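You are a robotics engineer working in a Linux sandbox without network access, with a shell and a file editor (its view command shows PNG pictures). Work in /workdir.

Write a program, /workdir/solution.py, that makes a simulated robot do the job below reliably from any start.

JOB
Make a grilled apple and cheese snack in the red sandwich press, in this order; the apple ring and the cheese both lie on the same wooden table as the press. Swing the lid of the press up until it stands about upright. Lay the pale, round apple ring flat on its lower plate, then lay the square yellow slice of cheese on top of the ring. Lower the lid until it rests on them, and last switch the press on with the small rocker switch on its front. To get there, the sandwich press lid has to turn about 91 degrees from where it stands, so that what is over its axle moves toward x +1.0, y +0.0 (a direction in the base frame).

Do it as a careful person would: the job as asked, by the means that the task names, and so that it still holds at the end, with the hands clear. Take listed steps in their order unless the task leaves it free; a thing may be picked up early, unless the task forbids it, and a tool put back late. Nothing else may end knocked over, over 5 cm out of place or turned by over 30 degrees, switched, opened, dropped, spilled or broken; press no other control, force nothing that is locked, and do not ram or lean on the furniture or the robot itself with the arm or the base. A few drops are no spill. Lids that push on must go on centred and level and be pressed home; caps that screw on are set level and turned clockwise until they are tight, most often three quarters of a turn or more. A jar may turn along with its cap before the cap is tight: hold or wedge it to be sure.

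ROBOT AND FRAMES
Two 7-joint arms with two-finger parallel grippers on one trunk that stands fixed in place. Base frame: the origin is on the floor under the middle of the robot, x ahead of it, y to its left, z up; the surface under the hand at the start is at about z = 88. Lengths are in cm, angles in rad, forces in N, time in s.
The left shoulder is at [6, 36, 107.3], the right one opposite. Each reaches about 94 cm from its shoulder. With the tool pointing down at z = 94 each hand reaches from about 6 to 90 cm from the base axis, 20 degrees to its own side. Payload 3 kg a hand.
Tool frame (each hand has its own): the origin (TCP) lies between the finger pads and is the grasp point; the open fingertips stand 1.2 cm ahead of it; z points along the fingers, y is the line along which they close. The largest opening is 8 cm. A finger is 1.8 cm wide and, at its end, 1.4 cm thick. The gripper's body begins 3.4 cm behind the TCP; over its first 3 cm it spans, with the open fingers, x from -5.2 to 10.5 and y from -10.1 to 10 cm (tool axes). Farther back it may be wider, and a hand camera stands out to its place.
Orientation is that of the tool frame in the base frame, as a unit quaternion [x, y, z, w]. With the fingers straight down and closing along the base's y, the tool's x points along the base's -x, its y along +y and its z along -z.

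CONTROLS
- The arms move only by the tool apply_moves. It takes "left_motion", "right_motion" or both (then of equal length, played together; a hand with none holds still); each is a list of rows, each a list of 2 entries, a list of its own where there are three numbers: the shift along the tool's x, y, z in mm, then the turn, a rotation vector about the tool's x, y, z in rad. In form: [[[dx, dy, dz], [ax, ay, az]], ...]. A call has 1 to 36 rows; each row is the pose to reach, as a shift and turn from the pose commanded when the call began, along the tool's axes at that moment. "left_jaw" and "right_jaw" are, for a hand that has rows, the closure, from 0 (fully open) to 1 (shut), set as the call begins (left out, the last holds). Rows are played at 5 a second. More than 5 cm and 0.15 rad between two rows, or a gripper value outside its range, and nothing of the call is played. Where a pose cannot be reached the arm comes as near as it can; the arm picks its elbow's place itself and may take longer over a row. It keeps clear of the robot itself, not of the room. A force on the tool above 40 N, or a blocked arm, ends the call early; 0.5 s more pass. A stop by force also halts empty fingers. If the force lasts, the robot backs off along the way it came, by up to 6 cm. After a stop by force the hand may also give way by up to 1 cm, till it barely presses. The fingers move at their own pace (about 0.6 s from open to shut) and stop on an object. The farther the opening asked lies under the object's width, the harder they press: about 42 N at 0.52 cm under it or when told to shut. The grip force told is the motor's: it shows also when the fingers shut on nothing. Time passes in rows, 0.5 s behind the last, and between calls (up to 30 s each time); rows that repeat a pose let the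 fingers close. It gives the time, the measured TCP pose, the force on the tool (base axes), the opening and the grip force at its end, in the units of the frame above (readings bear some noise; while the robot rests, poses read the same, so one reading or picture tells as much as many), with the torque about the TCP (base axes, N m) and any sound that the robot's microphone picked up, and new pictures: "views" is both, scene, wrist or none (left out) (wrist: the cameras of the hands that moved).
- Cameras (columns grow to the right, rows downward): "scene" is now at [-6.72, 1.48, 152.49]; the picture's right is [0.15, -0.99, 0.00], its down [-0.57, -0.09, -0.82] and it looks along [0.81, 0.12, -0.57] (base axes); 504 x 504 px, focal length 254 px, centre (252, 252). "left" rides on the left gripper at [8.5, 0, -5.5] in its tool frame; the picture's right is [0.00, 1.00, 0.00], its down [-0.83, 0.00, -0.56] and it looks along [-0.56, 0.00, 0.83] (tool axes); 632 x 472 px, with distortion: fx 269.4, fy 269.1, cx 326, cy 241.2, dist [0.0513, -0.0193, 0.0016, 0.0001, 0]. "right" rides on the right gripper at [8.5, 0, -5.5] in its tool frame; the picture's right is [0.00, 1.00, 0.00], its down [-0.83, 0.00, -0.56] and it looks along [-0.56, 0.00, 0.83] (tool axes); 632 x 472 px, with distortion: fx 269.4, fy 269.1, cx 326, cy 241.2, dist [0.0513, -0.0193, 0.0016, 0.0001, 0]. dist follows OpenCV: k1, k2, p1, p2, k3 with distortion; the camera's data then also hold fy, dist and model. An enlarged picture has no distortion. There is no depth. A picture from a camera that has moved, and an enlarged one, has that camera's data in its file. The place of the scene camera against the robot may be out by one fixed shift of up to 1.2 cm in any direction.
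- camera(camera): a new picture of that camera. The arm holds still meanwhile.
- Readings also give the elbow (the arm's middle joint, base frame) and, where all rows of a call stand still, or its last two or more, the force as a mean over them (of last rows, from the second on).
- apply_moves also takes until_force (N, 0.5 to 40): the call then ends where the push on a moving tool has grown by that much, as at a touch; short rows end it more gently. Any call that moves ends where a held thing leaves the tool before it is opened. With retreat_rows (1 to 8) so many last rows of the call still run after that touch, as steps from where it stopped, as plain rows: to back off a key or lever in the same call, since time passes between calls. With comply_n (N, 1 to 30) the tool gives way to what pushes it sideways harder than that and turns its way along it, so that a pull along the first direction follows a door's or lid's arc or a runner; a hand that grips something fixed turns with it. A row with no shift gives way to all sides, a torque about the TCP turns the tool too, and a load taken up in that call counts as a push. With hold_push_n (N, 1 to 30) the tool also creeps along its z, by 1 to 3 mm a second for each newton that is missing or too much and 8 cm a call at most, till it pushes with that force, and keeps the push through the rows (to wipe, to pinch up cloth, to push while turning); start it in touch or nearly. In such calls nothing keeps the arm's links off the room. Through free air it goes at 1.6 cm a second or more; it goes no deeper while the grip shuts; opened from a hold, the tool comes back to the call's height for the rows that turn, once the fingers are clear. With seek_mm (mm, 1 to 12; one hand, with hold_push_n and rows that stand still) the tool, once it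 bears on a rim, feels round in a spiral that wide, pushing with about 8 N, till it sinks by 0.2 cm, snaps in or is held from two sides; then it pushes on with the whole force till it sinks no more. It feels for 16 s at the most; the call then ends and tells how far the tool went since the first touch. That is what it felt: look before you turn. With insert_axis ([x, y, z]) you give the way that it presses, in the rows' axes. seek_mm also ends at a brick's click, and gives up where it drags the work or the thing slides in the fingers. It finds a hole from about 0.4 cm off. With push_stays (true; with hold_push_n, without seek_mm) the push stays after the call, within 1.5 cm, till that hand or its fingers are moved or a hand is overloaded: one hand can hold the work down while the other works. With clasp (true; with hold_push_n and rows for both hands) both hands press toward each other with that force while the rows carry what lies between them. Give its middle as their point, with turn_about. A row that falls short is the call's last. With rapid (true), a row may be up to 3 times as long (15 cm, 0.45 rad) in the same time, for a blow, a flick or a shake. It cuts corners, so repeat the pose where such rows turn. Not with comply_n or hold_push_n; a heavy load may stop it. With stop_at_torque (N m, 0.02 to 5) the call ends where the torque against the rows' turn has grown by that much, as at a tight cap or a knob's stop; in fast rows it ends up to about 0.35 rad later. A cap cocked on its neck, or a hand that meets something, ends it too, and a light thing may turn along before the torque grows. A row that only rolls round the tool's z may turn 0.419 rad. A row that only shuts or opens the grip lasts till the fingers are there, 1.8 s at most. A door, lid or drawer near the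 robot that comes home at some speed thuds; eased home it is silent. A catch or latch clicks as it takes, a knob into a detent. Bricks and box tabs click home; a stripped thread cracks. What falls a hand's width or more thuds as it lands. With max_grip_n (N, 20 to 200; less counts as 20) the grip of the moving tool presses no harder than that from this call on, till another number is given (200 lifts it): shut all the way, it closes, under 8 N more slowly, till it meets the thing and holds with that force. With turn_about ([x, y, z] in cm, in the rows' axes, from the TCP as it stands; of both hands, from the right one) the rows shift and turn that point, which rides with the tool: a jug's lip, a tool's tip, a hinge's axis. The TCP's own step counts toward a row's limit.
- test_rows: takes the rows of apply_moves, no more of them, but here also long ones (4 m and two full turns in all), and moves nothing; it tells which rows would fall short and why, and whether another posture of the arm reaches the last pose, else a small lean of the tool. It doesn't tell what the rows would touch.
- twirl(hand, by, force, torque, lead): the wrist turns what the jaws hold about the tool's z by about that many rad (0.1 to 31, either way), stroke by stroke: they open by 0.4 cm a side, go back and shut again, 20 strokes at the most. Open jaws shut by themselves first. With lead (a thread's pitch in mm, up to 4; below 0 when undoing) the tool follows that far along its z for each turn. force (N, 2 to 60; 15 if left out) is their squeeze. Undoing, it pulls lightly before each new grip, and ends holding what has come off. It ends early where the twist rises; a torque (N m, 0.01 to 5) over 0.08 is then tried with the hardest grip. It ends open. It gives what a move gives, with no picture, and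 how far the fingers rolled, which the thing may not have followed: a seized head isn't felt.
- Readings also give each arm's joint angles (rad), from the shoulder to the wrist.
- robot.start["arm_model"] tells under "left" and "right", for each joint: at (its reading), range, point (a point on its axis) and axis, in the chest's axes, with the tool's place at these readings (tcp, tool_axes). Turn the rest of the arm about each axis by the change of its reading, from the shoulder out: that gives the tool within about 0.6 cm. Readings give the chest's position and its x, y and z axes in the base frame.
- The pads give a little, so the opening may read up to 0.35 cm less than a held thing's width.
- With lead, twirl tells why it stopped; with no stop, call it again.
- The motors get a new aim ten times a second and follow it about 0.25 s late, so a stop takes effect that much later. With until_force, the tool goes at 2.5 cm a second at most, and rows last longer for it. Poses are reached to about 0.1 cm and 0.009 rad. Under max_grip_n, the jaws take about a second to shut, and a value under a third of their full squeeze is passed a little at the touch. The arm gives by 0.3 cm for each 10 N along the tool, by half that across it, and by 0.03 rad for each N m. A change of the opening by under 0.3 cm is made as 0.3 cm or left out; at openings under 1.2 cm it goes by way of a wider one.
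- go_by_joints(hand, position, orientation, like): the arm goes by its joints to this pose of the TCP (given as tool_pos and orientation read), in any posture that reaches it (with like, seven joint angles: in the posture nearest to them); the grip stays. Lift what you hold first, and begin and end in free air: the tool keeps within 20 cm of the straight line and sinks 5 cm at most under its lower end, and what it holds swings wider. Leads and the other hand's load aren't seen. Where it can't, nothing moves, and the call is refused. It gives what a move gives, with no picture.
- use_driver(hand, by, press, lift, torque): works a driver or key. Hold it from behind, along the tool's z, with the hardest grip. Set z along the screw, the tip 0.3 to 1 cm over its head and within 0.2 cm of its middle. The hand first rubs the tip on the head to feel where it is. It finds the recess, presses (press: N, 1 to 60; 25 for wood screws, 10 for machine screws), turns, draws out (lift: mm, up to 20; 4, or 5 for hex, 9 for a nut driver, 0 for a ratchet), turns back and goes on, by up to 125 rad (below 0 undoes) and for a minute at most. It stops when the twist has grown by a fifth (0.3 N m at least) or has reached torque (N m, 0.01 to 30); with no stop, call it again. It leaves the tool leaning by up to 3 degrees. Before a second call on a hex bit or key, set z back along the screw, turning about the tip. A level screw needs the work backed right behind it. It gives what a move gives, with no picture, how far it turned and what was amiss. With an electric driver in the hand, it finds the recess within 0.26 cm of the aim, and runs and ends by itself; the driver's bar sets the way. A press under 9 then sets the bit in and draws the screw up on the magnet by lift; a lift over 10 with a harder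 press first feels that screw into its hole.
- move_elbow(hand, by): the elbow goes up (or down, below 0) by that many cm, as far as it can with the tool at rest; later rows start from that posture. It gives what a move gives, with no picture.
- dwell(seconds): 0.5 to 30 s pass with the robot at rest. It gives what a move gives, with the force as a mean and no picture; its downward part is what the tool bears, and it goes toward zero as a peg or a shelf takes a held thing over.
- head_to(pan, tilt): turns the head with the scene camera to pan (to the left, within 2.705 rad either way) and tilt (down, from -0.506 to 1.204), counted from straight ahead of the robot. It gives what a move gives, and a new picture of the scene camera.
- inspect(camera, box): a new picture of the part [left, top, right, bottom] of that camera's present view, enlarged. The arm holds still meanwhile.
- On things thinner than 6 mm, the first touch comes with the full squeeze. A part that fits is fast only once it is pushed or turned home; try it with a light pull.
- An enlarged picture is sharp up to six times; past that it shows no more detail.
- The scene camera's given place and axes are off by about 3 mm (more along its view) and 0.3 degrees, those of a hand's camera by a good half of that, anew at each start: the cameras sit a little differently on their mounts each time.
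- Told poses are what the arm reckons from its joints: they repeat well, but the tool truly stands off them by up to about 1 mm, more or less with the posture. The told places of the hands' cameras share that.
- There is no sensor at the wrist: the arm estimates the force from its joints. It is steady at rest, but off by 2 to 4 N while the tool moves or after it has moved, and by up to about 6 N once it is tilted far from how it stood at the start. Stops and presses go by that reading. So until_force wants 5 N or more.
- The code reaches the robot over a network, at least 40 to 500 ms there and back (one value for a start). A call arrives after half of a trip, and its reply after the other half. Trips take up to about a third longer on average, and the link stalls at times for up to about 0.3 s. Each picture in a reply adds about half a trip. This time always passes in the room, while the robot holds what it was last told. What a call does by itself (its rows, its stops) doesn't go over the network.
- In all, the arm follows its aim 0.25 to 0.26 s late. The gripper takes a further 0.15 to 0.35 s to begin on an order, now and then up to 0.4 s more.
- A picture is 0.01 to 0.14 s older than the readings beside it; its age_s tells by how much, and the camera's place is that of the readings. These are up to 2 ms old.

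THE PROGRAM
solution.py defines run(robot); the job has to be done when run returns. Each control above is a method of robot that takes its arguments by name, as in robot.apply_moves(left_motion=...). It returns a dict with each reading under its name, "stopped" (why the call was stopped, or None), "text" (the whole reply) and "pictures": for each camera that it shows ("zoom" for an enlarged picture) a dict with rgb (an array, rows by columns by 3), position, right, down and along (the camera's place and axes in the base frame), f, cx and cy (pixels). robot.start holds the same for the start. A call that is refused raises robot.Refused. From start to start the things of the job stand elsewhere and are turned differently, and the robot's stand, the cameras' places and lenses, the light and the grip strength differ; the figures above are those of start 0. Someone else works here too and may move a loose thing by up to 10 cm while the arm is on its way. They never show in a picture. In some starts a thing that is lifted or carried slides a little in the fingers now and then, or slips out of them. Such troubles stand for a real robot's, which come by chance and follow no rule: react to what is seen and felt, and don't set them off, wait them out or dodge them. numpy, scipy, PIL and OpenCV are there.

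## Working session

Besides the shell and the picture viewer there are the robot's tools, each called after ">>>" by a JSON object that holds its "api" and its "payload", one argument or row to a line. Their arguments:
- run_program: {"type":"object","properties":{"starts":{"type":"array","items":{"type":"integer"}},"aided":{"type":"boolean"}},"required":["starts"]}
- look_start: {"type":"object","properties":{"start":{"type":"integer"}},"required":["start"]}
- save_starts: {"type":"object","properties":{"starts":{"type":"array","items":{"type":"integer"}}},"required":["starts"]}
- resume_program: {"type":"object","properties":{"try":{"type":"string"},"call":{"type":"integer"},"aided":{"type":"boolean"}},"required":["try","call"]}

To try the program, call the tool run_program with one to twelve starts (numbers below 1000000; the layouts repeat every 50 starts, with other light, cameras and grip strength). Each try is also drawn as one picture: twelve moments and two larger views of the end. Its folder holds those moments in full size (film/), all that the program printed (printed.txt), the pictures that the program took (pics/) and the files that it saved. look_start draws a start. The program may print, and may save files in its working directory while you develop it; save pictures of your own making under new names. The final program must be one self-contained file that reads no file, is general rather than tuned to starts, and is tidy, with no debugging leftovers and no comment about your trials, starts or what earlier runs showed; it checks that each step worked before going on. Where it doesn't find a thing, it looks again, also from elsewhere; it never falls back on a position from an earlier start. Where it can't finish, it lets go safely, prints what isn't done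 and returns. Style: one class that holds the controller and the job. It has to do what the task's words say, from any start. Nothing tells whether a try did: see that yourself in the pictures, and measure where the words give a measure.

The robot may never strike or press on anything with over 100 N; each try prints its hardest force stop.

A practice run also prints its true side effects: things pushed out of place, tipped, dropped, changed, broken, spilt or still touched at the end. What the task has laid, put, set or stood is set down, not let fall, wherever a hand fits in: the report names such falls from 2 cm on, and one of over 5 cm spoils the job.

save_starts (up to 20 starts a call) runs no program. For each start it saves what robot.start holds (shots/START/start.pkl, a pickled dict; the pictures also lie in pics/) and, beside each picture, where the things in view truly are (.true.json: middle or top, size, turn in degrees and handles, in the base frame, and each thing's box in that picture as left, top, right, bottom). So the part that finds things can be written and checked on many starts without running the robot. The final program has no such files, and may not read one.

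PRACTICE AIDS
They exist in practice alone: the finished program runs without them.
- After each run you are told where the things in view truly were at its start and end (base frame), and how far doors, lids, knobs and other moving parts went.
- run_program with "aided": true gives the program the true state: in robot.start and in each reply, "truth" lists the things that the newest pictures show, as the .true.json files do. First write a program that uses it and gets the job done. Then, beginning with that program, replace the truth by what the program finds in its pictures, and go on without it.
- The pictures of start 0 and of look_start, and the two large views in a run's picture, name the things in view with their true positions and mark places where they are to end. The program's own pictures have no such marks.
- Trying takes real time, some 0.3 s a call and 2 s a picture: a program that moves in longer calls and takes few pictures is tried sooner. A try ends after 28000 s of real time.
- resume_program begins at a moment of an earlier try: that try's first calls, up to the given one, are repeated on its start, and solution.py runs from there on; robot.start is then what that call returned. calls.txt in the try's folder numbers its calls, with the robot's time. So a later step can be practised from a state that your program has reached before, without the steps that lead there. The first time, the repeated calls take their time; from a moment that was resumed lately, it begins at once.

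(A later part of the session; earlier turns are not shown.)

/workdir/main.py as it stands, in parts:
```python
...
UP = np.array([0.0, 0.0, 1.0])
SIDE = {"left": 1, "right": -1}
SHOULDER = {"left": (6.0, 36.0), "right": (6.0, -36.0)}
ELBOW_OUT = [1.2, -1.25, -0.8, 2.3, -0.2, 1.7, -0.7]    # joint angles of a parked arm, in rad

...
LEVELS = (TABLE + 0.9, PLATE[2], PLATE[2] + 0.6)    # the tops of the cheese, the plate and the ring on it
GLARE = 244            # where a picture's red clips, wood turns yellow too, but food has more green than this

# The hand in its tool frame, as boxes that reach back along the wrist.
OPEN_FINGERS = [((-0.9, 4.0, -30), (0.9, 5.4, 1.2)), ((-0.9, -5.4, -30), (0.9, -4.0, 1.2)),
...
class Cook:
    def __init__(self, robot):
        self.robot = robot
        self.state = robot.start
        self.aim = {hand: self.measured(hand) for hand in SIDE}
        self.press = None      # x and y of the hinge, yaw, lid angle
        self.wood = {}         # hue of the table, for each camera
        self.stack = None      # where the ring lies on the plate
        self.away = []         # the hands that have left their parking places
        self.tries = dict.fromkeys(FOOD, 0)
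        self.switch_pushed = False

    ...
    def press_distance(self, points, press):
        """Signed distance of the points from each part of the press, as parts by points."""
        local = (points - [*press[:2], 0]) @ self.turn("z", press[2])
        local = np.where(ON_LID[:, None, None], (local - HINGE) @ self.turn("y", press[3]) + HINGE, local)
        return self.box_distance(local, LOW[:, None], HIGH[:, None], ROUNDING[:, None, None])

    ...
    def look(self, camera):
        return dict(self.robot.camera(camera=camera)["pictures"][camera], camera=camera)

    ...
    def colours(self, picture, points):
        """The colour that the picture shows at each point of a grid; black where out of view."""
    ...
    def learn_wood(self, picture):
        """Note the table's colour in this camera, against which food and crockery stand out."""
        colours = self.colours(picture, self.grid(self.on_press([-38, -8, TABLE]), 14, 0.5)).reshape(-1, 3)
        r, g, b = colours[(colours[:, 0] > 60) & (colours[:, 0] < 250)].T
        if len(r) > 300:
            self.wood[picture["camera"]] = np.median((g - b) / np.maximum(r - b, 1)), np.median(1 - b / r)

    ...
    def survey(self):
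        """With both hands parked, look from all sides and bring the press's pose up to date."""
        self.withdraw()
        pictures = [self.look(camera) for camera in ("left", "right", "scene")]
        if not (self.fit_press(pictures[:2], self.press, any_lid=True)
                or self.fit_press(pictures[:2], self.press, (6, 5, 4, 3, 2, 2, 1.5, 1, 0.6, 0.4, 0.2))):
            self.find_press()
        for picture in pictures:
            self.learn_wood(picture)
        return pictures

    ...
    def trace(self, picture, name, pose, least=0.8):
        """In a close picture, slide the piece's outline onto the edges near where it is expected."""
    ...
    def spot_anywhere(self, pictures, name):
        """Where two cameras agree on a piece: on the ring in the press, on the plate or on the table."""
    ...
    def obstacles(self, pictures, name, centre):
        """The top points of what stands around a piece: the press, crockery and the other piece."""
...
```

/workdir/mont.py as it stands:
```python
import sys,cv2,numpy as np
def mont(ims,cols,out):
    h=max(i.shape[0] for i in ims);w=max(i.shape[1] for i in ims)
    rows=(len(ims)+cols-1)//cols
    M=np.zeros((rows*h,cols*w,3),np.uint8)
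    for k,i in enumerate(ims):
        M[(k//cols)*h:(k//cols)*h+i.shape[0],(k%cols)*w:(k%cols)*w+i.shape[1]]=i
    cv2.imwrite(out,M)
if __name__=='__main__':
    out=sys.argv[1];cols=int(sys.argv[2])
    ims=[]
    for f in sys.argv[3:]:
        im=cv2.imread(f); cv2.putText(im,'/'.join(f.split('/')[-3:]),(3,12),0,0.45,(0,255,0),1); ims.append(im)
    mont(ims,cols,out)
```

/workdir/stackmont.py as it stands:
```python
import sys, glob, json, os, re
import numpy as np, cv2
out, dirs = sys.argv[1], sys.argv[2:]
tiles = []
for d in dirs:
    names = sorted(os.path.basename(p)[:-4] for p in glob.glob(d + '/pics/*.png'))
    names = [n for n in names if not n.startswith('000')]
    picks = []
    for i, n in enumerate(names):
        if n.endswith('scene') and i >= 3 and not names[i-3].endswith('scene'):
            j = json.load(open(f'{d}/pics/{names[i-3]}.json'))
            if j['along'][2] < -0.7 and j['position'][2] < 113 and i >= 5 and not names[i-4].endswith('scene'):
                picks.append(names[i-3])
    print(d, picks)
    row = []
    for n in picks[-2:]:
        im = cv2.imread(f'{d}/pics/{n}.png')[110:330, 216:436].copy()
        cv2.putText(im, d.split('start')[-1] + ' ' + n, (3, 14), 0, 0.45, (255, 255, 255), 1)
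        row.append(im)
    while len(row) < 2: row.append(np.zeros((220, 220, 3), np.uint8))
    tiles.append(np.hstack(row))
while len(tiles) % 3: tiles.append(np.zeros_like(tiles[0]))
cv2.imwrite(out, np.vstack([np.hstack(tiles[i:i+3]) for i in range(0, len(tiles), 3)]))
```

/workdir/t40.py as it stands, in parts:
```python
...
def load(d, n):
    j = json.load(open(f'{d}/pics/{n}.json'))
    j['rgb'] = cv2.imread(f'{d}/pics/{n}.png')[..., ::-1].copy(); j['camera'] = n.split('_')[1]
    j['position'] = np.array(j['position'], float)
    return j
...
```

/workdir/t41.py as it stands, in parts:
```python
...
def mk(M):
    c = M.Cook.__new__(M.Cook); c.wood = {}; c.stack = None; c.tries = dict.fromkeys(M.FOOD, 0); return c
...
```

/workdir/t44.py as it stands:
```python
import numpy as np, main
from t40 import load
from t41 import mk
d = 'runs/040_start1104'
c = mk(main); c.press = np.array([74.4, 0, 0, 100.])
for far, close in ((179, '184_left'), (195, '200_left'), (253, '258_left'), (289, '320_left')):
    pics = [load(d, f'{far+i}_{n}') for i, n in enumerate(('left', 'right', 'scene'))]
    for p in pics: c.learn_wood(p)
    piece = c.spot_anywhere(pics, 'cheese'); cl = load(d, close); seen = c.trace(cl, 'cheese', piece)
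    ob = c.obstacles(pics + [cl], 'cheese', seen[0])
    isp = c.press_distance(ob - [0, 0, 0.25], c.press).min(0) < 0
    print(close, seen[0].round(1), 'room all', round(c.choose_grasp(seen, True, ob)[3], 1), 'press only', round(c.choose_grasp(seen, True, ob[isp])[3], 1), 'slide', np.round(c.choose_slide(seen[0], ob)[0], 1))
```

```bash
cd /workdir && python - <<'EOF'
import glob, numpy as np, main
from t40 import load
from t41 import mk
vals=[]
for d in glob.glob('runs/039_*')+glob.glob('runs/040_*')+glob.glob('runs/027_*'):
    c=mk(main); c.press=np.array([79.4,2,0,0.])
    for n in ('009_left','010_right','011_scene'):
        try: c.learn_wood(load(d,n))
        except FileNotFoundError: pass
    vals+=list(c.wood.values())
print(len(vals), np.percentile(vals,[2,50,98],axis=0).round(3))
EOF
python - <<'EOF'
s = open('/workdir/main.py').read()
s = s.replace('''GLARE = 244            # where a picture's red clips, wood turns yellow too, but food has more green than this
''', '''GLARE = 244            # where a picture's red clips, wood turns yellow too, but food has more green than this
WOOD = (0.52, 0.54)    # the table's usual hue and saturation
''')
s = s.replace('''        self.wood = {}         # hue of the table, for each camera
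''', '''        self.wood = dict.fromkeys(CAMERAS, WOOD)
''')
s = s.replace('''SIDE = {"left": 1, "right": -1}
''', '''SIDE = {"left": 1, "right": -1}
CAMERAS = ("left", "right", "scene")
''')
s = s.replace('''[self.look(camera) for camera in ("left", "right", "scene")]''', '''[self.look(camera) for camera in CAMERAS]''')
s = s.replace('''        self.press = None      # x and y of the hinge, yaw, lid angle
        self.wood = dict.fromkeys(CAMERAS, WOOD)
''', '''        self.wood = dict.fromkeys(CAMERAS, WOOD)
        self.press = None      # x and y of the hinge, yaw, lid angle
''')
open('/workdir/main.py','w').write(s)
EOF
diff main_v10.py main.py; sed -i 's/^c = mk(main); c.press/c = mk(main); c.wood = dict.fromkeys(main.CAMERAS, main.WOOD); c.press/' t44.py; python t44.py
```

```text
59 [[0.454 0.456]
 [0.508 0.531]
 [0.55  0.584]]
15a16
> CAMERAS = ("left", "right", "scene")
42a44
> WOOD = (0.52, 0.54)    # the table's usual hue and saturation
55a58
>         self.wood = dict.fromkeys(CAMERAS, WOOD)
57d59
<         self.wood = {}         # hue of the table, for each camera
354c356
<         pictures = [self.look(camera) for camera in ("left", "right", "scene")]
---
>         pictures = [self.look(camera) for camera in CAMERAS]
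184_left [46.4  2.4 88. ] room all -0.9 press only -0.9 slide [-5.  0.  0.]
200_left [46.5 -2.5 88. ] room all -0.9 press only -0.9 slide [-5.  0.  0.]
258_left [44.3 -1.2 88. ] room all -0.7 press only 0.8 slide [-5.  0.  0.]
320_left [44.3 -1.3 88. ] room all -0.7 press only 0.7 slide [-3.5 -3.5  0. ]
```

```bash
cd /workdir && cat >> t44.py <<'EOF'
import cv2
from mont import mont
ims = []
for far, close in ((253, '258_left'),):
    pics = [load(d, f'{far+i}_{n}') for i, n in enumerate(('left', 'right', 'scene'))]
    piece = c.spot_anywhere(pics, 'cheese'); cl = load(d, close); seen = c.trace(cl, 'cheese', piece)
    ob = c.obstacles(pics + [cl], 'cheese', seen[0])
    ob = ob[c.press_distance(ob - [0, 0, 0.25], c.press).min(0) >= 0]
    print(np.unique(ob[np.linalg.norm(ob[:, :2] - seen[0][:2], axis=1) < 7, 2], return_counts=True))
    grid = c.grid([*seen[0][:2], 88.7], 12, 0.08)
    for p in pics + [cl]:
        im = c.colours(p, grid)[..., ::-1].astype(np.uint8).copy()
        for q in ob: cv2.circle(im, tuple(((q[:2] - grid[0, 0, :2]) / 0.08).astype(int).tolist()), 1, (255, 0, 0) if q[2] < 89 else (0, 0, 255), -1)
        ims.append(im)
mont(ims, 4, 'v/g44.png')
EOF
python t44.py | tail -1
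```

```text
(array([88.6]), array([5]))
```

View /workdir/v/g44.png

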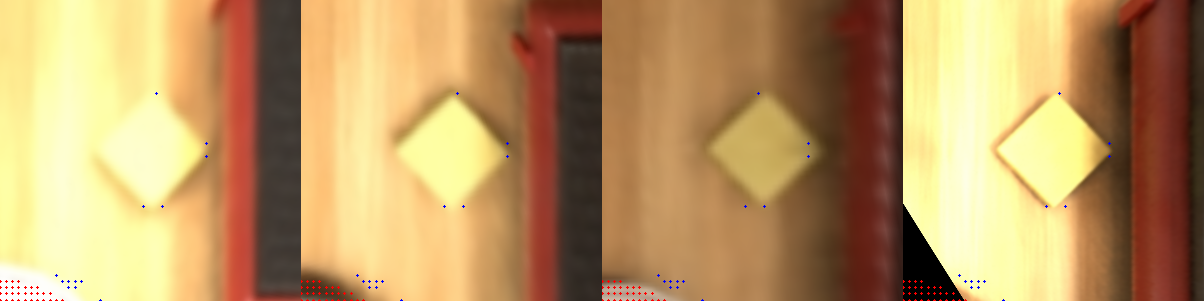

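```bash
cd /workdir && sed -i 's/^WOOD = (0.52, 0.54)/WOOD = (0.51, 0.53)/' main.py && cp main.py solution.py && cp main.py main_v11.py && python -c "import solution" && awk 'length>120' solution.py
```

```text
(no output)
```

>>> {"api": "run_program", "payload": {
  "starts": [3017,3118,3219,3320,3421,3522,3624,3725,3826,3928,4029,4131]
}}

```text
start 3017: the program ran to its end; ended at 246 s after 107 calls; force stops 0; side effects: none; picture: runs/048_start3017/film.png
truly, at the start (base frame, cm): sandwich press lid middle [65.3, 0.0, 97.3], turned to -0.0 degrees (shut 0.0, open 100.0); apple ring middle [47.3, -5.0, 88.3], turned 57.0 degrees; raclette cheese middle [32.2, -13.7, 88.4], turned 71.0 degrees; sandwich press switch middle [53.9, -11.0, 90.8], turned to -7.0 degrees (shut -7.0, open 7.0); nut mill crank middle [61.6, -42.0, 102.5], turned to 0.0 degrees (shut 0.0, open 360.0)
truly, at the end (base frame, cm): sandwich press lid middle [65.4, 0.0, 98.1], turned to 3.1 degrees (shut 0.0, open 100.0); sandwich press switch middle [53.9, -11.0, 90.7], turned to 7.0 degrees (shut -7.0, open 7.0); white egg middle [32.0, -23.0, 94.2], turned -91.0 degrees; white egg middle [39.0, -23.0, 94.2], turned -91.0 degrees; nut mill crank middle [61.6, -42.0, 102.5], turned to 0.0 degrees (shut 0.0, open 360.0); baking bowl middle [40.0, -42.0, 91.0], turned 144.0 degrees; chilled dough ball middle [35.1, 41.9, 89.6], turned -91.0 degrees; chilled dough ball middle [40.6, 41.9, 89.6], turned -91.0 degrees; chilled dough ball middle [35.1, 47.7, 89.6], turned -91.0 degrees; egg cup middle [32.0, -23.0, 90.2], turned -90.0 degrees; chilled dough ball middle [40.6, 47.7, 89.6], turned -91.0 degrees; egg cup middle [39.0, -23.0, 90.2], turned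 -90.0 degrees; wafer iron dial middle [54.8, 39.5, 92.2], turned to 0.0 degrees (shut 0.0, open 60.0); dough tray middle [38.0, 48.0, 89.0], turned -90.0 degrees; chilled dough ball middle [35.1, 53.5, 89.6], turned -91.0 degrees; chilled dough ball middle [40.6, 53.5, 89.6], turned -91.0 degrees
truly, parts that move: sandwich press lid turns from 0 (shut) to 100 (open) degrees: -0 at the start, -0 to 100 on the way, 3.1 at the end; sandwich press switch turns from -7 (shut) to 7 (open) degrees: -7 at the start, -7 to 7 on the way, 7 at the end; nut mill crank turns from 0 (shut) to 360 (open) degrees: 0 at the start, 0 to 0 on the way, 0 at the end; wafer iron dial turns from 0 (shut) to 60 (open) degrees: 0 at the start, 0 to 0 on the way, 0 at the end; top tin drawer slides from 0 (shut) to 410 (open) mm: 0 at the start, 0 to 0 on the way, 0 at the end; middle tin drawer slides from 0 (shut) to 410 (open) mm: 0 at the start, 0 to 0 on the way, 0 at the end
The snack is in the press and the press is on.

start 3118: the program ran to its end; ended at 222 s after 103 calls; force stops 0; side effects: none; picture: runs/048_start3118/film.png
truly, at the start (base frame, cm): sandwich press lid middle [65.3, 0.0, 97.3], turned to -0.0 degrees (shut 0.0, open 100.0); apple ring middle [47.8, -22.1, 88.3], turned -13.0 degrees; raclette cheese middle [41.8, -0.1, 88.4], turned 54.0 degrees; sandwich press switch middle [53.9, -11.0, 90.8], turned to -7.0 degrees (shut -7.0, open 7.0)
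truly, at the end (base frame, cm): sandwich press lid middle [65.4, 0.0, 98.1], turned to 3.2 degrees (shut 0.0, open 100.0); sandwich press switch middle [53.9, -11.0, 90.7], turned to 7.0 degrees (shut -7.0, open 7.0); white egg middle [32.0, -23.0, 94.2], turned -91.0 degrees; white egg middle [39.0, -23.0, 94.2], turned -91.0 degrees; nut mill crank middle [61.6, -42.0, 102.5], turned to 0.0 degrees (shut 0.0, open 360.0); baking bowl middle [40.0, -42.0, 91.0], turned 144.0 degrees; chilled dough ball middle [35.1, 41.9, 89.6], turned -91.0 degrees; chilled dough ball middle [40.6, 41.9, 89.6], turned -91.0 degrees; chilled dough ball middle [35.1, 47.7, 89.6], turned -91.0 degrees; chilled dough ball middle [40.6, 47.7, 89.6], turned -91.0 degrees; egg cup middle [32.0, -23.0, 90.2], turned -90.0 degrees; egg cup middle [39.0, -23.0, 90.2], turned -90.0 degrees; wafer iron dial middle [54.8, 39.5, 92.2], turned to 0.0 degrees (shut 0.0, open 60.0); dough tray middle [38.0, 48.0, 89.0], turned -90.0 degrees; chilled dough ball middle [35.1, 53.5, 89.6], turned -91.0 degrees; chilled dough ball middle [40.6, 53.5, 89.6], turned -91.0 degrees
truly, parts that move: sandwich press lid turns from 0 (shut) to 100 (open) degrees: -0 at the start, -0 to 100 on the way, 3.2 at the end; sandwich press switch turns from -7 (shut) to 7 (open) degrees: -7 at the start, -7 to 7 on the way, 7 at the end; wafer iron dial turns from 0 (shut) to 60 (open) degrees: 0 at the start, 0 to 0 on the way, 0 at the end; nut mill crank turns from 0 (shut) to 360 (open) degrees: 0 at the start, 0 to 0 on the way, 0 at the end; top tin drawer slides from 0 (shut) to 410 (open) mm: 0 at the start, 0 to 0 on the way, 0 at the end; middle tin drawer slides from 0 (shut) to 410 (open) mm: 0 at the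 start, 0 to 0 on the way, 0 at the end
The snack is in the press and the press is on.

start 3219: the program ran to its end; ended at 237 s after 102 calls; force stops 0; side effects: none; picture: runs/048_start3219/film.png
truly, at the start (base frame, cm): sandwich press lid middle [60.3, -5.0, 97.3], turned to -0.0 degrees (shut 0.0, open 100.0); apple ring middle [43.9, -26.1, 88.3], turned 14.0 degrees; raclette cheese middle [40.6, -7.5, 88.4], turned -10.0 degrees; sandwich press switch middle [48.9, -16.0, 90.8], turned to -7.0 degrees (shut -7.0, open 7.0)
truly, at the end (base frame, cm): sandwich press lid middle [60.4, -5.0, 98.1], turned to 3.3 degrees (shut 0.0, open 100.0); sandwich press switch middle [48.9, -16.0, 90.7], turned to 7.0 degrees (shut -7.0, open 7.0); white egg middle [34.0, -28.0, 94.2], turned -91.0 degrees; nut mill crank middle [56.6, -47.0, 102.5], turned to 0.0 degrees (shut 0.0, open 360.0); white egg middle [27.0, -28.0, 94.2], turned -91.0 degrees; chilled dough ball middle [35.6, 36.9, 89.6], turned -91.0 degrees; chilled dough ball middle [30.1, 36.9, 89.6], turned -91.0 degrees; chilled dough ball middle [35.6, 42.7, 89.6], turned -91.0 degrees; wafer iron dial middle [49.8, 34.5, 92.2], turned to 0.0 degrees (shut 0.0, open 60.0); chilled dough ball middle [30.1, 42.7, 89.6], turned -91.0 degrees; baking bowl middle [35.0, -47.0, 91.0], turned 144.0 degrees; egg cup middle [34.0, -28.0, 90.2], turned -90.0 degrees; egg cup middle [27.0, -28.0, 90.2], turned -90.0 degrees; dough tray middle [33.0, 43.0, 89.0], turned -90.0 degrees; wafer iron lid middle [62.1, 39.0, 98.5], turned to -0.0 degrees (shut 0.0, open 100.0); chilled dough ball middle [35.6, 48.5, 89.6], turned -91.0 degrees
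truly, parts that move: sandwich press lid turns from 0 (shut) to 100 (open) degrees: -0 at the start, -0 to 100 on the way, 3.3 at the end; sandwich press switch turns from -7 (shut) to 7 (open) degrees: -7 at the start, -7 to 7 on the way, 7 at the end; wafer iron dial turns from 0 (shut) to 60 (open) degrees: 0 at the start, 0 to 0 on the way, 0 at the end; wafer iron lid turns from 0 (shut) to 100 (open) degrees: -0 at the start, -0 to -0 on the way, -0 at the end; nut mill crank turns from 0 (shut) to 360 (open) degrees: 0 at the start, 0 to 0 on the way, 0 at the end; top tin drawer slides from 0 (shut) to 410 (open) mm: 0 at the start, 0 to 0 on the way, 0 at the end; middle tin drawer slides from 0 (shut) to 410 (open) mm: 0 at the start, 0 to 0 on the way, 0 at the end
The snack is in the press and the press is on.

start 3320: the program ran to its end; ended at 207 s after 98 calls; force stops 0; side effects: none; picture: runs/048_start3320/film.png
truly, at the start (base frame, cm): sandwich press lid middle [65.3, 10.0, 97.3], turned to -0.0 degrees (shut 0.0, open 100.0); apple ring middle [47.8, -16.3, 88.3], turned -46.0 degrees; raclette cheese middle [38.3, 11.5, 88.4], turned 47.0 degrees; sandwich press switch middle [53.9, -1.0, 90.8], turned to -7.0 degrees (shut -7.0, open 7.0); nut mill crank middle [61.6, -32.0, 102.5], turned to 0.0 degrees (shut 0.0, open 360.0)
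truly, at the end (base frame, cm): sandwich press lid middle [65.4, 10.0, 98.1], turned to 3.2 degrees (shut 0.0, open 100.0); sandwich press switch middle [53.9, -1.0, 90.7], turned to 7.0 degrees (shut -7.0, open 7.0); nut mill crank middle [61.6, -32.0, 102.5], turned to 0.0 degrees (shut 0.0, open 360.0); baking bowl middle [40.0, -32.0, 91.0], turned 144.0 degrees; wafer plate middle [37.0, 28.0, 89.2], turned -90.0 degrees; white egg middle [32.0, -13.0, 94.2], turned -91.0 degrees; white egg middle [39.0, -13.0, 94.2], turned -91.0 degrees; chilled dough ball middle [35.1, 51.9, 89.6], turned -91.0 degrees; chilled dough ball middle [40.6, 51.9, 89.6], turned -91.0 degrees
truly, parts that move: sandwich press lid turns from 0 (shut) to 100 (open) degrees: -0 at the start, -0 to 100 on the way, 3.2 at the end; sandwich press switch turns from -7 (shut) to 7 (open) degrees: -7 at the start, -7 to 7 on the way, 7 at the end; nut mill crank turns from 0 (shut) to 360 (open) degrees: 0 at the start, 0 to 0 on the way, 0 at the end; wafer iron dial turns from 0 (shut) to 60 (open) degrees: 0 at the start, 0 to 0 on the way, 0 at the end; top tin drawer slides from 0 (shut) to 410 (open) mm: 0 at the start, 0 to 0 on the way, 0 at the end; middle tin drawer slides from 0 (shut) to 410 (open) mm: 0 at the start, 0 to 0 on the way, 0 at the end
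The snack is in the press and the press is on.

start 3421: the program ran to its end; ended at 282 s after 104 calls; force stops 0; side effects: none; picture: runs/048_start3421/film.png
truly, at the start (base frame, cm): sandwich press lid middle [70.3, 0.0, 97.3], turned to -0.0 degrees (shut 0.0, open 100.0); apple ring middle [48.5, -8.2, 88.3], turned -121.0 degrees; raclette cheese middle [35.1, -2.6, 88.4], turned 77.0 degrees; sandwich press switch middle [58.9, -11.0, 90.8], turned to -7.0 degrees (shut -7.0, open 7.0)
truly, at the end (base frame, cm): sandwich press lid middle [70.4, 0.0, 98.0], turned to 3.0 degrees (shut 0.0, open 100.0); sandwich press switch middle [58.9, -11.0, 90.7], turned to 7.0 degrees (shut -7.0, open 7.0); white egg middle [37.0, -23.0, 94.2], turned -91.0 degrees; white egg middle [44.0, -23.0, 94.2], turned -91.0 degrees; chilled dough ball middle [40.1, 41.9, 89.6], turned -91.0 degrees; baking bowl middle [45.0, -42.0, 91.0], turned 144.0 degrees; chilled dough ball middle [45.6, 41.9, 89.6], turned -91.0 degrees; chilled dough ball middle [40.1, 47.7, 89.6], turned -91.0 degrees; egg cup middle [37.0, -23.0, 90.2], turned -90.0 degrees; nut mill crank middle [66.6, -42.0, 102.5], turned to 0.0 degrees (shut 0.0, open 360.0); chilled dough ball middle [45.6, 47.7, 89.6], turned -91.0 degrees; egg cup middle [44.0, -23.0, 90.2], turned -90.0 degrees; dough tray middle [43.0, 48.0, 89.0], turned -90.0 degrees; chilled dough ball middle [40.1, 53.5, 89.6], turned -91.0 degrees
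truly, parts that move: sandwich press lid turns from 0 (shut) to 100 (open) degrees: -0 at the start, -0 to 100 on the way, 3 at the end; sandwich press switch turns from -7 (shut) to 7 (open) degrees: -7 at the start, -7 to 7 on the way, 7 at the end; nut mill crank turns from 0 (shut) to 360 (open) degrees: 0 at the start, 0 to 0 on the way, 0 at the end; wafer iron dial turns from 0 (shut) to 60 (open) degrees: 0 at the start, 0 to 0 on the way, 0 at the end; top tin drawer slides from 0 (shut) to 410 (open) mm: 0 at the start, 0 to 0 on the way, 0 at the end; wafer iron lid turns from 0 (shut) to 100 (open) degrees: -0 at the start, -0 to -0 on the way, -0 at the end; middle tin drawer slides from 0 (shut) to 410 (open) mm: 0 at the start, 0 to 0 on the way, 0 at the end
The snack is in the press and the press is on.

start 3522: the program ran to its end; ended at 234 s after 102 calls; force stops 0; side effects: none; picture: runs/048_start3522/film.png
truly, at the start (base frame, cm): sandwich press lid middle [70.3, 5.0, 97.3], turned to -0.0 degrees (shut 0.0, open 100.0); apple ring middle [53.1, -15.9, 88.3], turned -42.0 degrees; raclette cheese middle [52.6, -1.0, 88.4], turned 85.0 degrees; sandwich press switch middle [58.9, -6.0, 90.8], turned to -7.0 degrees (shut -7.0, open 7.0); nut mill crank middle [66.6, -37.0, 102.5], turned to 0.0 degrees (shut 0.0, open 360.0); white egg middle [44.0, -18.0, 94.2], turned -91.0 degrees; white egg middle [37.0, -18.0, 94.2], turned -91.0 degrees
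truly, at the end (base frame, cm): sandwich press lid middle [70.4, 5.0, 98.1], turned to 3.2 degrees (shut 0.0, open 100.0); sandwich press switch middle [58.9, -6.0, 90.7], turned to 7.0 degrees (shut -7.0, open 7.0); white egg middle [37.0, -18.0, 94.2], turned -91.0 degrees; baking bowl middle [45.0, -37.0, 91.0], turned 144.0 degrees; white egg middle [44.0, -18.0, 94.2], turned -91.0 degrees; chilled dough ball middle [40.1, 46.9, 89.6], turned -91.0 degrees; nut mill crank middle [66.6, -37.0, 102.5], turned to 0.0 degrees (shut 0.0, open 360.0); chilled dough ball middle [45.6, 46.9, 89.6], turned -91.0 degrees; wafer plate middle [42.0, 23.0, 89.2], turned -90.0 degrees; chilled dough ball middle [40.1, 52.7, 89.6], turned -91.0 degrees; egg cup middle [37.0, -18.0, 90.2], turned -90.0 degrees
truly, parts that move: sandwich press lid turns from 0 (shut) to 100 (open) degrees: -0 at the start, -0 to 100 on the way, 3.2 at the end; sandwich press switch turns from -7 (shut) to 7 (open) degrees: -7 at the start, -7 to 7 on the way, 7 at the end; nut mill crank turns from 0 (shut) to 360 (open) degrees: 0 at the start, 0 to 0 on the way, 0 at the end; wafer iron dial turns from 0 (shut) to 60 (open) degrees: 0 at the start, 0 to 0 on the way, 0 at the end; top tin drawer slides from 0 (shut) to 410 (open) mm: 0 at the start, 0 to 0 on the way, 0 at the end; wafer iron lid turns from 0 (shut) to 100 (open) degrees: -0 at the start, -0 to -0 on the way, -0 at the end; middle tin drawer slides from 0 (shut) to 410 (open) mm: 0 at the start, 0 to 0 on the way, 0 at the end
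The snack is in the press and the press is on.

start 3624: the program ran to its end; ended at 216 s after 102 calls; force stops 0; side effects: none; picture: runs/048_start3624/film.png
truly, at the start (base frame, cm): sandwich press lid middle [65.3, -5.0, 97.3], turned to -0.0 degrees (shut 0.0, open 100.0); apple ring middle [29.9, -13.0, 88.3], turned 109.0 degrees; raclette cheese middle [31.8, -3.5, 88.4], turned -105.0 degrees; sandwich press switch middle [53.9, -16.0, 90.8], turned to -7.0 degrees (shut -7.0, open 7.0)
truly, at the end (base frame, cm): sandwich press lid middle [65.4, -5.0, 98.0], turned to 3.1 degrees (shut 0.0, open 100.0); sandwich press switch middle [53.9, -16.0, 90.7], turned to 7.0 degrees (shut -7.0, open 7.0); white egg middle [32.0, -28.0, 94.2], turned -91.0 degrees; white egg middle [39.0, -28.0, 94.2], turned -91.0 degrees; chilled dough ball middle [35.1, 36.9, 89.6], turned -91.0 degrees; nut mill crank middle [61.6, -47.0, 102.5], turned to 0.0 degrees (shut 0.0, open 360.0); chilled dough ball middle [35.1, 42.7, 89.6], turned -91.0 degrees; chilled dough ball middle [40.6, 36.9, 89.6], turned -91.0 degrees; chilled dough ball middle [40.6, 42.7, 89.6], turned -91.0 degrees; egg cup middle [32.0, -28.0, 90.2], turned -90.0 degrees; baking bowl middle [40.0, -47.0, 91.0], turned 144.0 degrees; egg cup middle [39.0, -28.0, 90.2], turned -90.0 degrees; chilled dough ball middle [35.1, 48.5, 89.6], turned -91.0 degrees; dough tray middle [38.0, 43.0, 89.0], turned -90.0 degrees; chilled dough ball middle [40.6, 48.5, 89.6], turned -91.0 degrees; wafer iron dial middle [54.8, 34.5, 92.2], turned to 0.0 degrees (shut 0.0, open 60.0)
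truly, parts that move: sandwich press lid turns from 0 (shut) to 100 (open) degrees: -0 at the start, -0 to 100 on the way, 3.1 at the end; sandwich press switch turns from -7 (shut) to 7 (open) degrees: -7 at the start, -7 to 7 on the way, 7 at the end; wafer iron dial turns from 0 (shut) to 60 (open) degrees: 0 at the start, 0 to 0 on the way, 0 at the end; nut mill crank turns from 0 (shut) to 360 (open) degrees: 0 at the start, 0 to 0 on the way, 0 at the end; top tin drawer slides from 0 (shut) to 410 (open) mm: 0 at the start, 0 to 0 on the way, 0 at the end; middle tin drawer slides from 0 (shut) to 410 (open) mm: 0 at the start, 0 to 0 on the way, 0 at the end
The snack is in the press and the press is on.

start 3725: the program ran to its end; ended at 236 s after 100 calls; force stops 0; side effects: none; picture: runs/048_start3725/film.png
truly, at the start (base frame, cm): sandwich press lid middle [60.3, 0.0, 97.3], turned to -0.0 degrees (shut 0.0, open 100.0); apple ring middle [36.7, -11.0, 88.3], turned -6.0 degrees; raclette cheese middle [39.3, 3.3, 88.4], turned 155.0 degrees; sandwich press switch middle [48.9, -11.0, 90.8], turned to -7.0 degrees (shut -7.0, open 7.0)
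truly, at the end (base frame, cm): sandwich press lid middle [60.4, 0.0, 98.1], turned to 3.1 degrees (shut 0.0, open 100.0); sandwich press switch middle [48.9, -11.0, 90.7], turned to 7.0 degrees (shut -7.0, open 7.0); nut mill crank middle [56.6, -42.0, 102.5], turned to 0.0 degrees (shut 0.0, open 360.0); white egg middle [34.0, -23.0, 94.2], turned -91.0 degrees; white egg middle [27.0, -23.0, 94.2], turned -91.0 degrees; baking bowl middle [35.0, -42.0, 91.0], turned 144.0 degrees; chilled dough ball middle [35.6, 41.9, 89.6], turned -91.0 degrees; chilled dough ball middle [30.1, 41.9, 89.6], turned -91.0 degrees; wafer iron dial middle [49.8, 39.5, 92.2], turned to 0.0 degrees (shut 0.0, open 60.0); chilled dough ball middle [35.6, 47.7, 89.6], turned -91.0 degrees; chilled dough ball middle [30.1, 47.7, 89.6], turned -91.0 degrees; egg cup middle [34.0, -23.0, 90.2], turned -90.0 degrees; wafer iron lid middle [62.1, 44.0, 98.5], turned to -0.0 degrees (shut 0.0, open 100.0); egg cup middle [27.0, -23.0, 90.2], turned -90.0 degrees; dough tray middle [33.0, 48.0, 89.0], turned -90.0 degrees; chilled dough ball middle [35.6, 53.5, 89.6], turned -91.0 degrees
truly, parts that move: sandwich press lid turns from 0 (shut) to 100 (open) degrees: -0 at the start, -0 to 100 on the way, 3.1 at the end; sandwich press switch turns from -7 (shut) to 7 (open) degrees: -7 at the start, -7 to 7 on the way, 7 at the end; wafer iron dial turns from 0 (shut) to 60 (open) degrees: 0 at the start, 0 to 0 on the way, 0 at the end; wafer iron lid turns from 0 (shut) to 100 (open) degrees: -0 at the start, -0 to -0 on the way, -0 at the end; nut mill crank turns from 0 (shut) to 360 (open) degrees: 0 at the start, 0 to 0 on the way, 0 at the end; top tin drawer slides from 0 (shut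) to 410 (open) mm: 0 at the start, 0 to 0 on the way, 0 at the end; middle tin drawer slides from 0 (shut) to 410 (open) mm: 0 at the start, 0 to 0 on the way, 0 at the end
The snack is in the press and the press is on.

start 3826: the program ran to its end; ended at 233 s after 106 calls; force stops 0; side effects: none; picture: runs/048_start3826/film.png
truly, at the start (base frame, cm): sandwich press lid middle [65.3, 0.0, 97.3], turned to -0.0 degrees (shut 0.0, open 100.0); apple ring middle [51.3, -21.1, 88.3], turned 53.0 degrees; raclette cheese middle [30.1, -11.7, 88.4], turned -77.0 degrees; sandwich press switch middle [53.9, -11.0, 90.8], turned to -7.0 degrees (shut -7.0, open 7.0); nut mill crank middle [61.6, -42.0, 102.5], turned to 0.0 degrees (shut 0.0, open 360.0)
truly, at the end (base frame, cm): sandwich press lid middle [65.4, 0.0, 98.1], turned to 3.1 degrees (shut 0.0, open 100.0); sandwich press switch middle [53.9, -11.0, 90.7], turned to 7.0 degrees (shut -7.0, open 7.0); white egg middle [32.0, -23.0, 94.2], turned -91.0 degrees; white egg middle [39.0, -23.0, 94.2], turned -91.0 degrees; nut mill crank middle [61.6, -42.0, 102.5], turned to 0.0 degrees (shut 0.0, open 360.0); baking bowl middle [40.0, -42.0, 91.0], turned 144.0 degrees; chilled dough ball middle [35.1, 41.9, 89.6], turned -91.0 degrees; chilled dough ball middle [40.6, 41.9, 89.6], turned -91.0 degrees; chilled dough ball middle [35.1, 47.7, 89.6], turned -91.0 degrees; egg cup middle [32.0, -23.0, 90.2], turned -90.0 degrees; chilled dough ball middle [40.6, 47.7, 89.6], turned -91.0 degrees; egg cup middle [39.0, -23.0, 90.2], turned -90.0 degrees; wafer iron dial middle [54.8, 39.5, 92.2], turned to 0.0 degrees (shut 0.0, open 60.0); dough tray middle [38.0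, 48.0, 89.0], turned -90.0 degrees; chilled dough ball middle [35.1, 53.5, 89.6], turned -91.0 degrees; chilled dough ball middle [40.6, 53.5, 89.6], turned -91.0 degrees
truly, parts that move: sandwich press lid turns from 0 (shut) to 100 (open) degrees: -0 at the start, -0 to 100 on the way, 3.1 at the end; sandwich press switch turns from -7 (shut) to 7 (open) degrees: -7 at the start, -7 to 7 on the way, 7 at the end; nut mill crank turns from 0 (shut) to 360 (open) degrees: 0 at the start, 0 to 0 on the way, 0 at the end; wafer iron dial turns from 0 (shut) to 60 (open) degrees: 0 at the start, 0 to 0 on the way, 0 at the end; top tin drawer slides from 0 (shut) to 410 (open) mm: 0 at the start, 0 to 0 on the way, 0 at the end; middle tin drawer slides from 0 (shut) to 410 (open) mm: 0 at the start, 0 to 0 on the way, 0 at the end
The snack is in the press and the press is on.

start 3928: the program ran to its end; ended at 259 s after 102 calls; force stops 0; side effects: none; picture: runs/048_start3928/film.png
truly, at the start (base frame, cm): sandwich press lid middle [65.3, -5.0, 97.3], turned to -0.0 degrees (shut 0.0, open 100.0); apple ring middle [45.9, -14.5, 88.3], turned 176.0 degrees; raclette cheese middle [36.2, -8.7, 88.4], turned -21.0 degrees; sandwich press switch middle [53.9, -16.0, 90.8], turned to -7.0 degrees (shut -7.0, open 7.0)
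truly, at the end (base frame, cm): sandwich press lid middle [65.4, -5.0, 98.0], turned to 3.1 degrees (shut 0.0, open 100.0); sandwich press switch middle [53.9, -16.0, 90.7], turned to 7.0 degrees (shut -7.0, open 7.0); white egg middle [32.0, -28.0, 94.2], turned -91.0 degrees; white egg middle [39.0, -28.0, 94.2], turned -91.0 degrees; nut mill crank middle [61.6, -47.0, 102.5], turned to 0.0 degrees (shut 0.0, open 360.0); chilled dough ball middle [35.1, 36.9, 89.6], turned -91.0 degrees; chilled dough ball middle [40.6, 36.9, 89.6], turned -91.0 degrees; chilled dough ball middle [35.1, 42.7, 89.6], turned -91.0 degrees; egg cup middle [32.0, -28.0, 90.2], turned -90.0 degrees; baking bowl middle [40.0, -47.0, 91.0], turned 144.0 degrees; egg cup middle [39.0, -28.0, 90.2], turned -90.0 degrees; chilled dough ball middle [40.6, 42.7, 89.6], turned -91.0 degrees; chilled dough ball middle [35.1, 48.5, 89.6], turned -91.0 degrees; dough tray middle [38.0, 43.0, 89.0], turned -90.0 degrees; chilled dough ball middle [40.6, 48.5, 89.6], turned -91.0 degrees; wafer iron dial middle [54.8, 34.5, 92.2], turned to 0.0 degrees (shut 0.0, open 60.0)
truly, parts that move: sandwich press lid turns from 0 (shut) to 100 (open) degrees: -0 at the start, -0 to 100 on the way, 3.1 at the end; sandwich press switch turns from -7 (shut) to 7 (open) degrees: -7 at the start, -7 to 7 on the way, 7 at the end; wafer iron dial turns from 0 (shut) to 60 (open) degrees: 0 at the start, 0 to 0 on the way, 0 at the end; nut mill crank turns from 0 (shut) to 360 (open) degrees: 0 at the start, 0 to 0 on the way, 0 at the end; top tin drawer slides from 0 (shut) to 410 (open) mm: 0 at the start, 0 to 0 on the way, 0 at the end; middle tin drawer slides from 0 (shut) to 410 (open) mm: 0 at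 the start, 0 to 0 on the way, 0 at the end
The snack is in the press and the press is on.

start 4029: the program ran to its end; ended at 245 s after 110 calls; force stops 0; side effects: none; picture: runs/048_start4029/film.png
truly, at the start (base frame, cm): sandwich press lid middle [70.3, 0.0, 97.3], turned to -0.0 degrees (shut 0.0, open 100.0); apple ring middle [53.3, -5.9, 88.3], turned -168.0 degrees; raclette cheese middle [42.1, -15.5, 88.4], turned -89.0 degrees; sandwich press switch middle [58.9, -11.0, 90.8], turned to -7.0 degrees (shut -7.0, open 7.0)
truly, at the end (base frame, cm): sandwich press lid middle [69.3, 0.4, 98.1], turned to 3.2 degrees (shut 0.0, open 100.0); sandwich press switch middle [58.2, -11.0, 90.7], turned to 7.0 degrees (shut -7.0, open 7.0); white egg middle [37.0, -23.0, 94.2], turned -91.0 degrees; white egg middle [44.0, -23.0, 94.2], turned -91.0 degrees; chilled dough ball middle [40.1, 41.9, 89.6], turned -91.0 degrees; baking bowl middle [45.0, -42.0, 91.0], turned 144.0 degrees; chilled dough ball middle [45.6, 41.9, 89.6], turned -91.0 degrees; chilled dough ball middle [40.1, 47.7, 89.6], turned -91.0 degrees; egg cup middle [37.0, -23.0, 90.2], turned -90.0 degrees; nut mill crank middle [66.6, -42.0, 102.5], turned to 0.0 degrees (shut 0.0, open 360.0); egg cup middle [44.0, -23.0, 90.2], turned -90.0 degrees; chilled dough ball middle [45.6, 47.7, 89.6], turned -91.0 degrees; dough tray middle [43.0, 48.0, 89.0], turned -90.0 degrees; chilled dough ball middle [40.1, 53.5, 89.6], turned -91.0 degrees
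truly, parts that move: sandwich press lid turns from 0 (shut) to 100 (open) degrees: -0 at the start, -0 to 100 on the way, 3.2 at the end; sandwich press switch turns from -7 (shut) to 7 (open) degrees: -7 at the start, -7 to 7 on the way, 7 at the end; nut mill crank turns from 0 (shut) to 360 (open) degrees: 0 at the start, 0 to 0 on the way, 0 at the end; wafer iron dial turns from 0 (shut) to 60 (open) degrees: 0 at the start, 0 to 0 on the way, 0 at the end; top tin drawer slides from 0 (shut) to 410 (open) mm: 0 at the start, 0 to 0 on the way, 0 at the end; wafer iron lid turns from 0 (shut) to 100 (open) degrees: -0 at the start, -0 to -0 on the way, -0 at the end; middle tin drawer slides from 0 (shut) to 410 (open) mm: 0 at the start, 0 to 0 on the way, 0 at the end
The snack is in the press and the press is on.

start 4131: the program ran to its end; ended at 304 s after 128 calls; force stops 0; side effects: none; picture: runs/048_start4131/film.png
truly, at the start (base frame, cm): sandwich press lid middle [65.3, 0.0, 97.3], turned to -0.0 degrees (shut 0.0, open 100.0); apple ring middle [46.0, 2.5, 88.3], turned 50.0 degrees; raclette cheese middle [49.1, -8.1, 88.4], turned -178.0 degrees; sandwich press switch middle [53.9, -11.0, 90.8], turned to -7.0 degrees (shut -7.0, open 7.0)
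truly, at the end (base frame, cm): sandwich press lid middle [65.4, 0.0, 98.1], turned to 3.1 degrees (shut 0.0, open 100.0); sandwich press switch middle [53.9, -11.0, 90.7], turned to 7.0 degrees (shut -7.0, open 7.0); white egg middle [32.0, -23.0, 94.2], turned -91.0 degrees; white egg middle [39.0, -23.0, 94.2], turned -91.0 degrees; nut mill crank middle [61.6, -42.0, 102.5], turned to 0.0 degrees (shut 0.0, open 360.0); baking bowl middle [40.0, -42.0, 91.0], turned 144.0 degrees; chilled dough ball middle [35.1, 41.9, 89.6], turned -91.0 degrees; chilled dough ball middle [40.6, 41.9, 89.6], turned -91.0 degrees; chilled dough ball middle [35.1, 47.7, 89.6], turned -91.0 degrees; egg cup middle [32.0, -23.0, 90.2], turned -90.0 degrees; chilled dough ball middle [40.6, 47.7, 89.6], turned -91.0 degrees; egg cup middle [39.0, -23.0, 90.2], turned -90.0 degrees; wafer iron dial middle [54.8, 39.5, 92.2], turned to 0.0 degrees (shut 0.0, open 60.0); dough tray middle [38.0, 48.0, 89.0], turned -90.0 degrees; chilled dough ball middle [35.1, 53.5, 89.6], turned -91.0 degrees; chilled dough ball middle [40.6, 53.5, 89.6], turned -91.0 degrees
truly, parts that move: sandwich press lid turns from 0 (shut) to 100 (open) degrees: -0 at the start, -0 to 100 on the way, 3.1 at the end; sandwich press switch turns from -7 (shut) to 7 (open) degrees: -7 at the start, -7 to 7 on the way, 7 at the end; wafer iron dial turns from 0 (shut) to 60 (open) degrees: 0 at the start, 0 to 0 on the way, 0 at the end; nut mill crank turns from 0 (shut) to 360 (open) degrees: 0 at the start, 0 to 0 on the way, 0 at the end; top tin drawer slides from 0 (shut) to 410 (open) mm: 0 at the start, 0 to 0 on the way, 0 at the end; middle tin drawer slides from 0 (shut) to 410 (open) mm: 0 at the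 start, 0 to 0 on the way, 0 at the end
The snack is in the press and the press is on.
```

```bash
cd /workdir && cmp main.py solution.py && cmp solution.py runs/048_start4131/solution.py && python stackmont.py v/s48.png runs/048_* && for d in runs/048_*; do echo -n "$d pics=$(ls $d/pics/*.png | wc -l) "; done; echo; ls runs/048_start4131/pics/*.png | sed 's/.*\///; s/.png//' | tr '\n' ' '
```

```text
runs/048_start3017 ['053_right', '082_left']
runs/048_start3118 ['052_right', '077_right']
runs/048_start3219 ['053_right', '079_right']
runs/048_start3320 ['055_left', '081_left']
runs/048_start3421 ['058_left', '085_left']
runs/048_start3522 ['056_left', '083_left']
runs/048_start3624 ['052_right', '077_right']
runs/048_start3725 ['053_right', '079_left']
runs/048_start3826 ['052_right', '080_left']
runs/048_start3928 ['053_right', '078_right']
runs/048_start4029 ['055_left', '085_left']
runs/048_start4131 ['053_left', '079_left', '108_left']
runs/048_start3017 pics=34 runs/048_start3118 pics=34 runs/048_start3219 pics=34 runs/048_start3320 pics=34 runs/048_start3421 pics=34 runs/048_start3522 pics=34 runs/048_start3624 pics=34 runs/048_start3725 pics=34 runs/048_start3826 pics=34 runs/048_start3928 pics=34 runs/048_start4029 pics=34 runs/048_start4131 pics=40 
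000_left 000_right 000_scene 001_left 002_right 003_scene 009_left 010_right 012_scene 016_left 029_left 030_right 031_scene 032_left 033_right 034_scene 038_left 042_left 053_left 057_left 058_right 059_scene 066_left 070_left 079_left 085_left 086_right 087_scene 093_left 097_left 108_left 114_left 115_right 116_scene 119_left 133_left 134_right 135_scene 141_left 152_left 
```

View /workdir/v/s48.png

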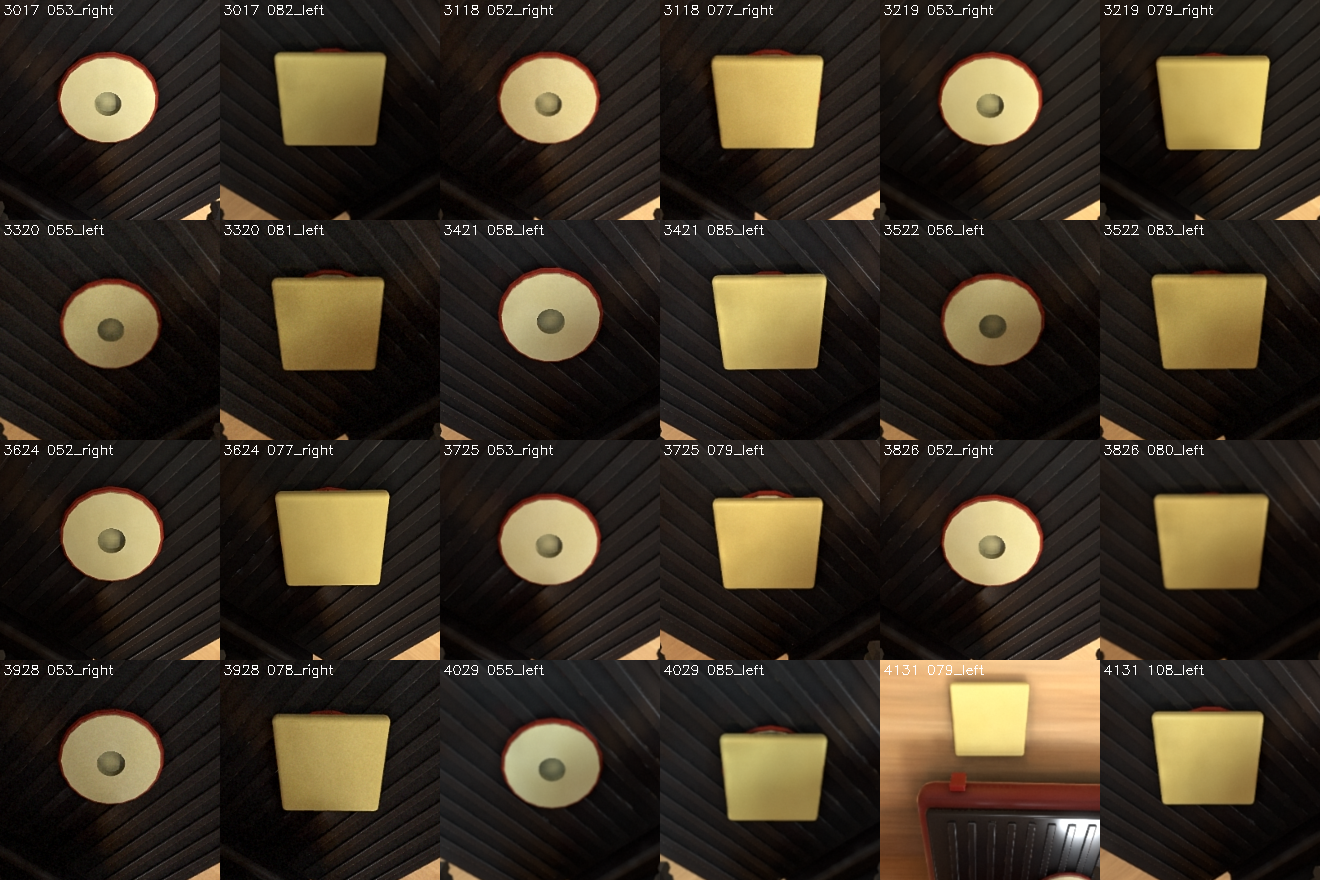

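```bash
cd /workdir && sed -n 54,68p runs/048_start4131/calls.txt | tr '\n' ';'; cat > solution.py <<'EOF'
def run(robot):
    s = robot.start
    print(s["stopped"], s["left_tool_pos"], s["left_grip_width"])
EOF
```

```text
54 118.9 s apply_moves;55 119.2 s camera;56 122.5 s apply_moves;57 125.2 s apply_moves;58 127.0 s apply_moves;59 129.3 s apply_moves;60 132.1 s apply_moves;61 134.4 s apply_moves;62 134.7 s camera;63 139.2 s apply_moves;64 140.3 s go_by_joints;65 143.6 s apply_moves;66 145.5 s go_by_joints;67 145.8 s camera;68 146.3 s camera;
```

>>> {"api": "resume_program", "payload": {
  "try": "runs/048_start4131",
  "call": 58
}}

```text
start 4131: the program ran to its end; ended at 127 s after 0 calls; force stops 0; side effects: none; picture: runs/049_start4131/film.png
truly, at the start (base frame, cm): sandwich press lid middle [65.3, 0.0, 97.3], turned to -0.0 degrees (shut 0.0, open 100.0); apple ring middle [46.0, 2.5, 88.3], turned 50.0 degrees; raclette cheese middle [49.1, -8.1, 88.4], turned -178.0 degrees; sandwich press switch middle [53.9, -11.0, 90.8], turned to -7.0 degrees (shut -7.0, open 7.0)
truly, at the end (base frame, cm): sandwich press lid middle [83.9, 0.0, 108.6], turned to 100.0 degrees (shut 0.0, open 100.0); apple ring middle [65.8, 0.1, 94.1], turned 16.0 degrees; second sandwich press plate top [65.9, 0.0, 93.8], turned -90.0 degrees; raclette cheese middle [49.1, -8.2, 88.4], turned -179.0 degrees; sandwich press switch middle [53.9, -11.0, 90.8], turned to -7.0 degrees (shut -7.0, open 7.0); white egg middle [39.0, -23.0, 94.2], turned -91.0 degrees; egg cup middle [39.0, -23.0, 90.2], turned -90.0 degrees; sandwich press middle [67.6, 0.0, 91.4], turned -90.0 degrees; white egg middle [32.0, -23.0, 94.2], turned -91.0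 degrees; egg cup middle [32.0, -23.0, 90.2], turned -90.0 degrees; top tin drawer middle [48.7, -25.0, 73.1], slid to 0.0 (shut 0.0, open 41.0); wafer plate middle [37.0, 18.0, 89.2], turned -90.0 degrees; baking bowl middle [40.0, -42.0, 91.0], turned 144.0 degrees; nut mill crank middle [61.6, -42.0, 102.5], turned to 0.0 degrees (shut 0.0, open 360.0); sandwich press cord middle [87.3, -15.9, 89.4]
truly, parts that move: sandwich press lid turns from 0 (shut) to 100 (open) degrees: -0 at the start, -0 to 100 on the way, 100 at the end; sandwich press switch turns from -7 (shut) to 7 (open) degrees: -7 at the start, -7 to -7 on the way, -7 at the end; wafer iron dial turns from 0 (shut) to 60 (open) degrees: 0 at the start, 0 to 0 on the way, 0 at the end; nut mill crank turns from 0 (shut) to 360 (open) degrees: 0 at the start, 0 to 0 on the way, 0 at the end; top tin drawer slides from 0 (shut) to 410 (open) mm: 0 at the start, 0 to 0 on the way, 0 at the end; middle tin drawer slides from 0 (shut) to 410 (open) mm: 0 at the start, 0 to 0 on the way, 0 at the end
stopped in row 5 (left hand): the held thing left the tool; the commanded pose is now the measured one [49.01, -8.25, 97.56] 2.55
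```

```bash
cd /workdir && cp main.py solution.py && cmp solution.py runs/048_start4131/solution.py && echo restored && grep -nE "open\(|truth|pickle|import |start ?[0-9]" solution.py
```

```text
restored
6:from contextlib import suppress
7:from itertools import combinations, product
9:import cv2
10:import numpy as np
11:from scipy.spatial.transform import Rotation
```

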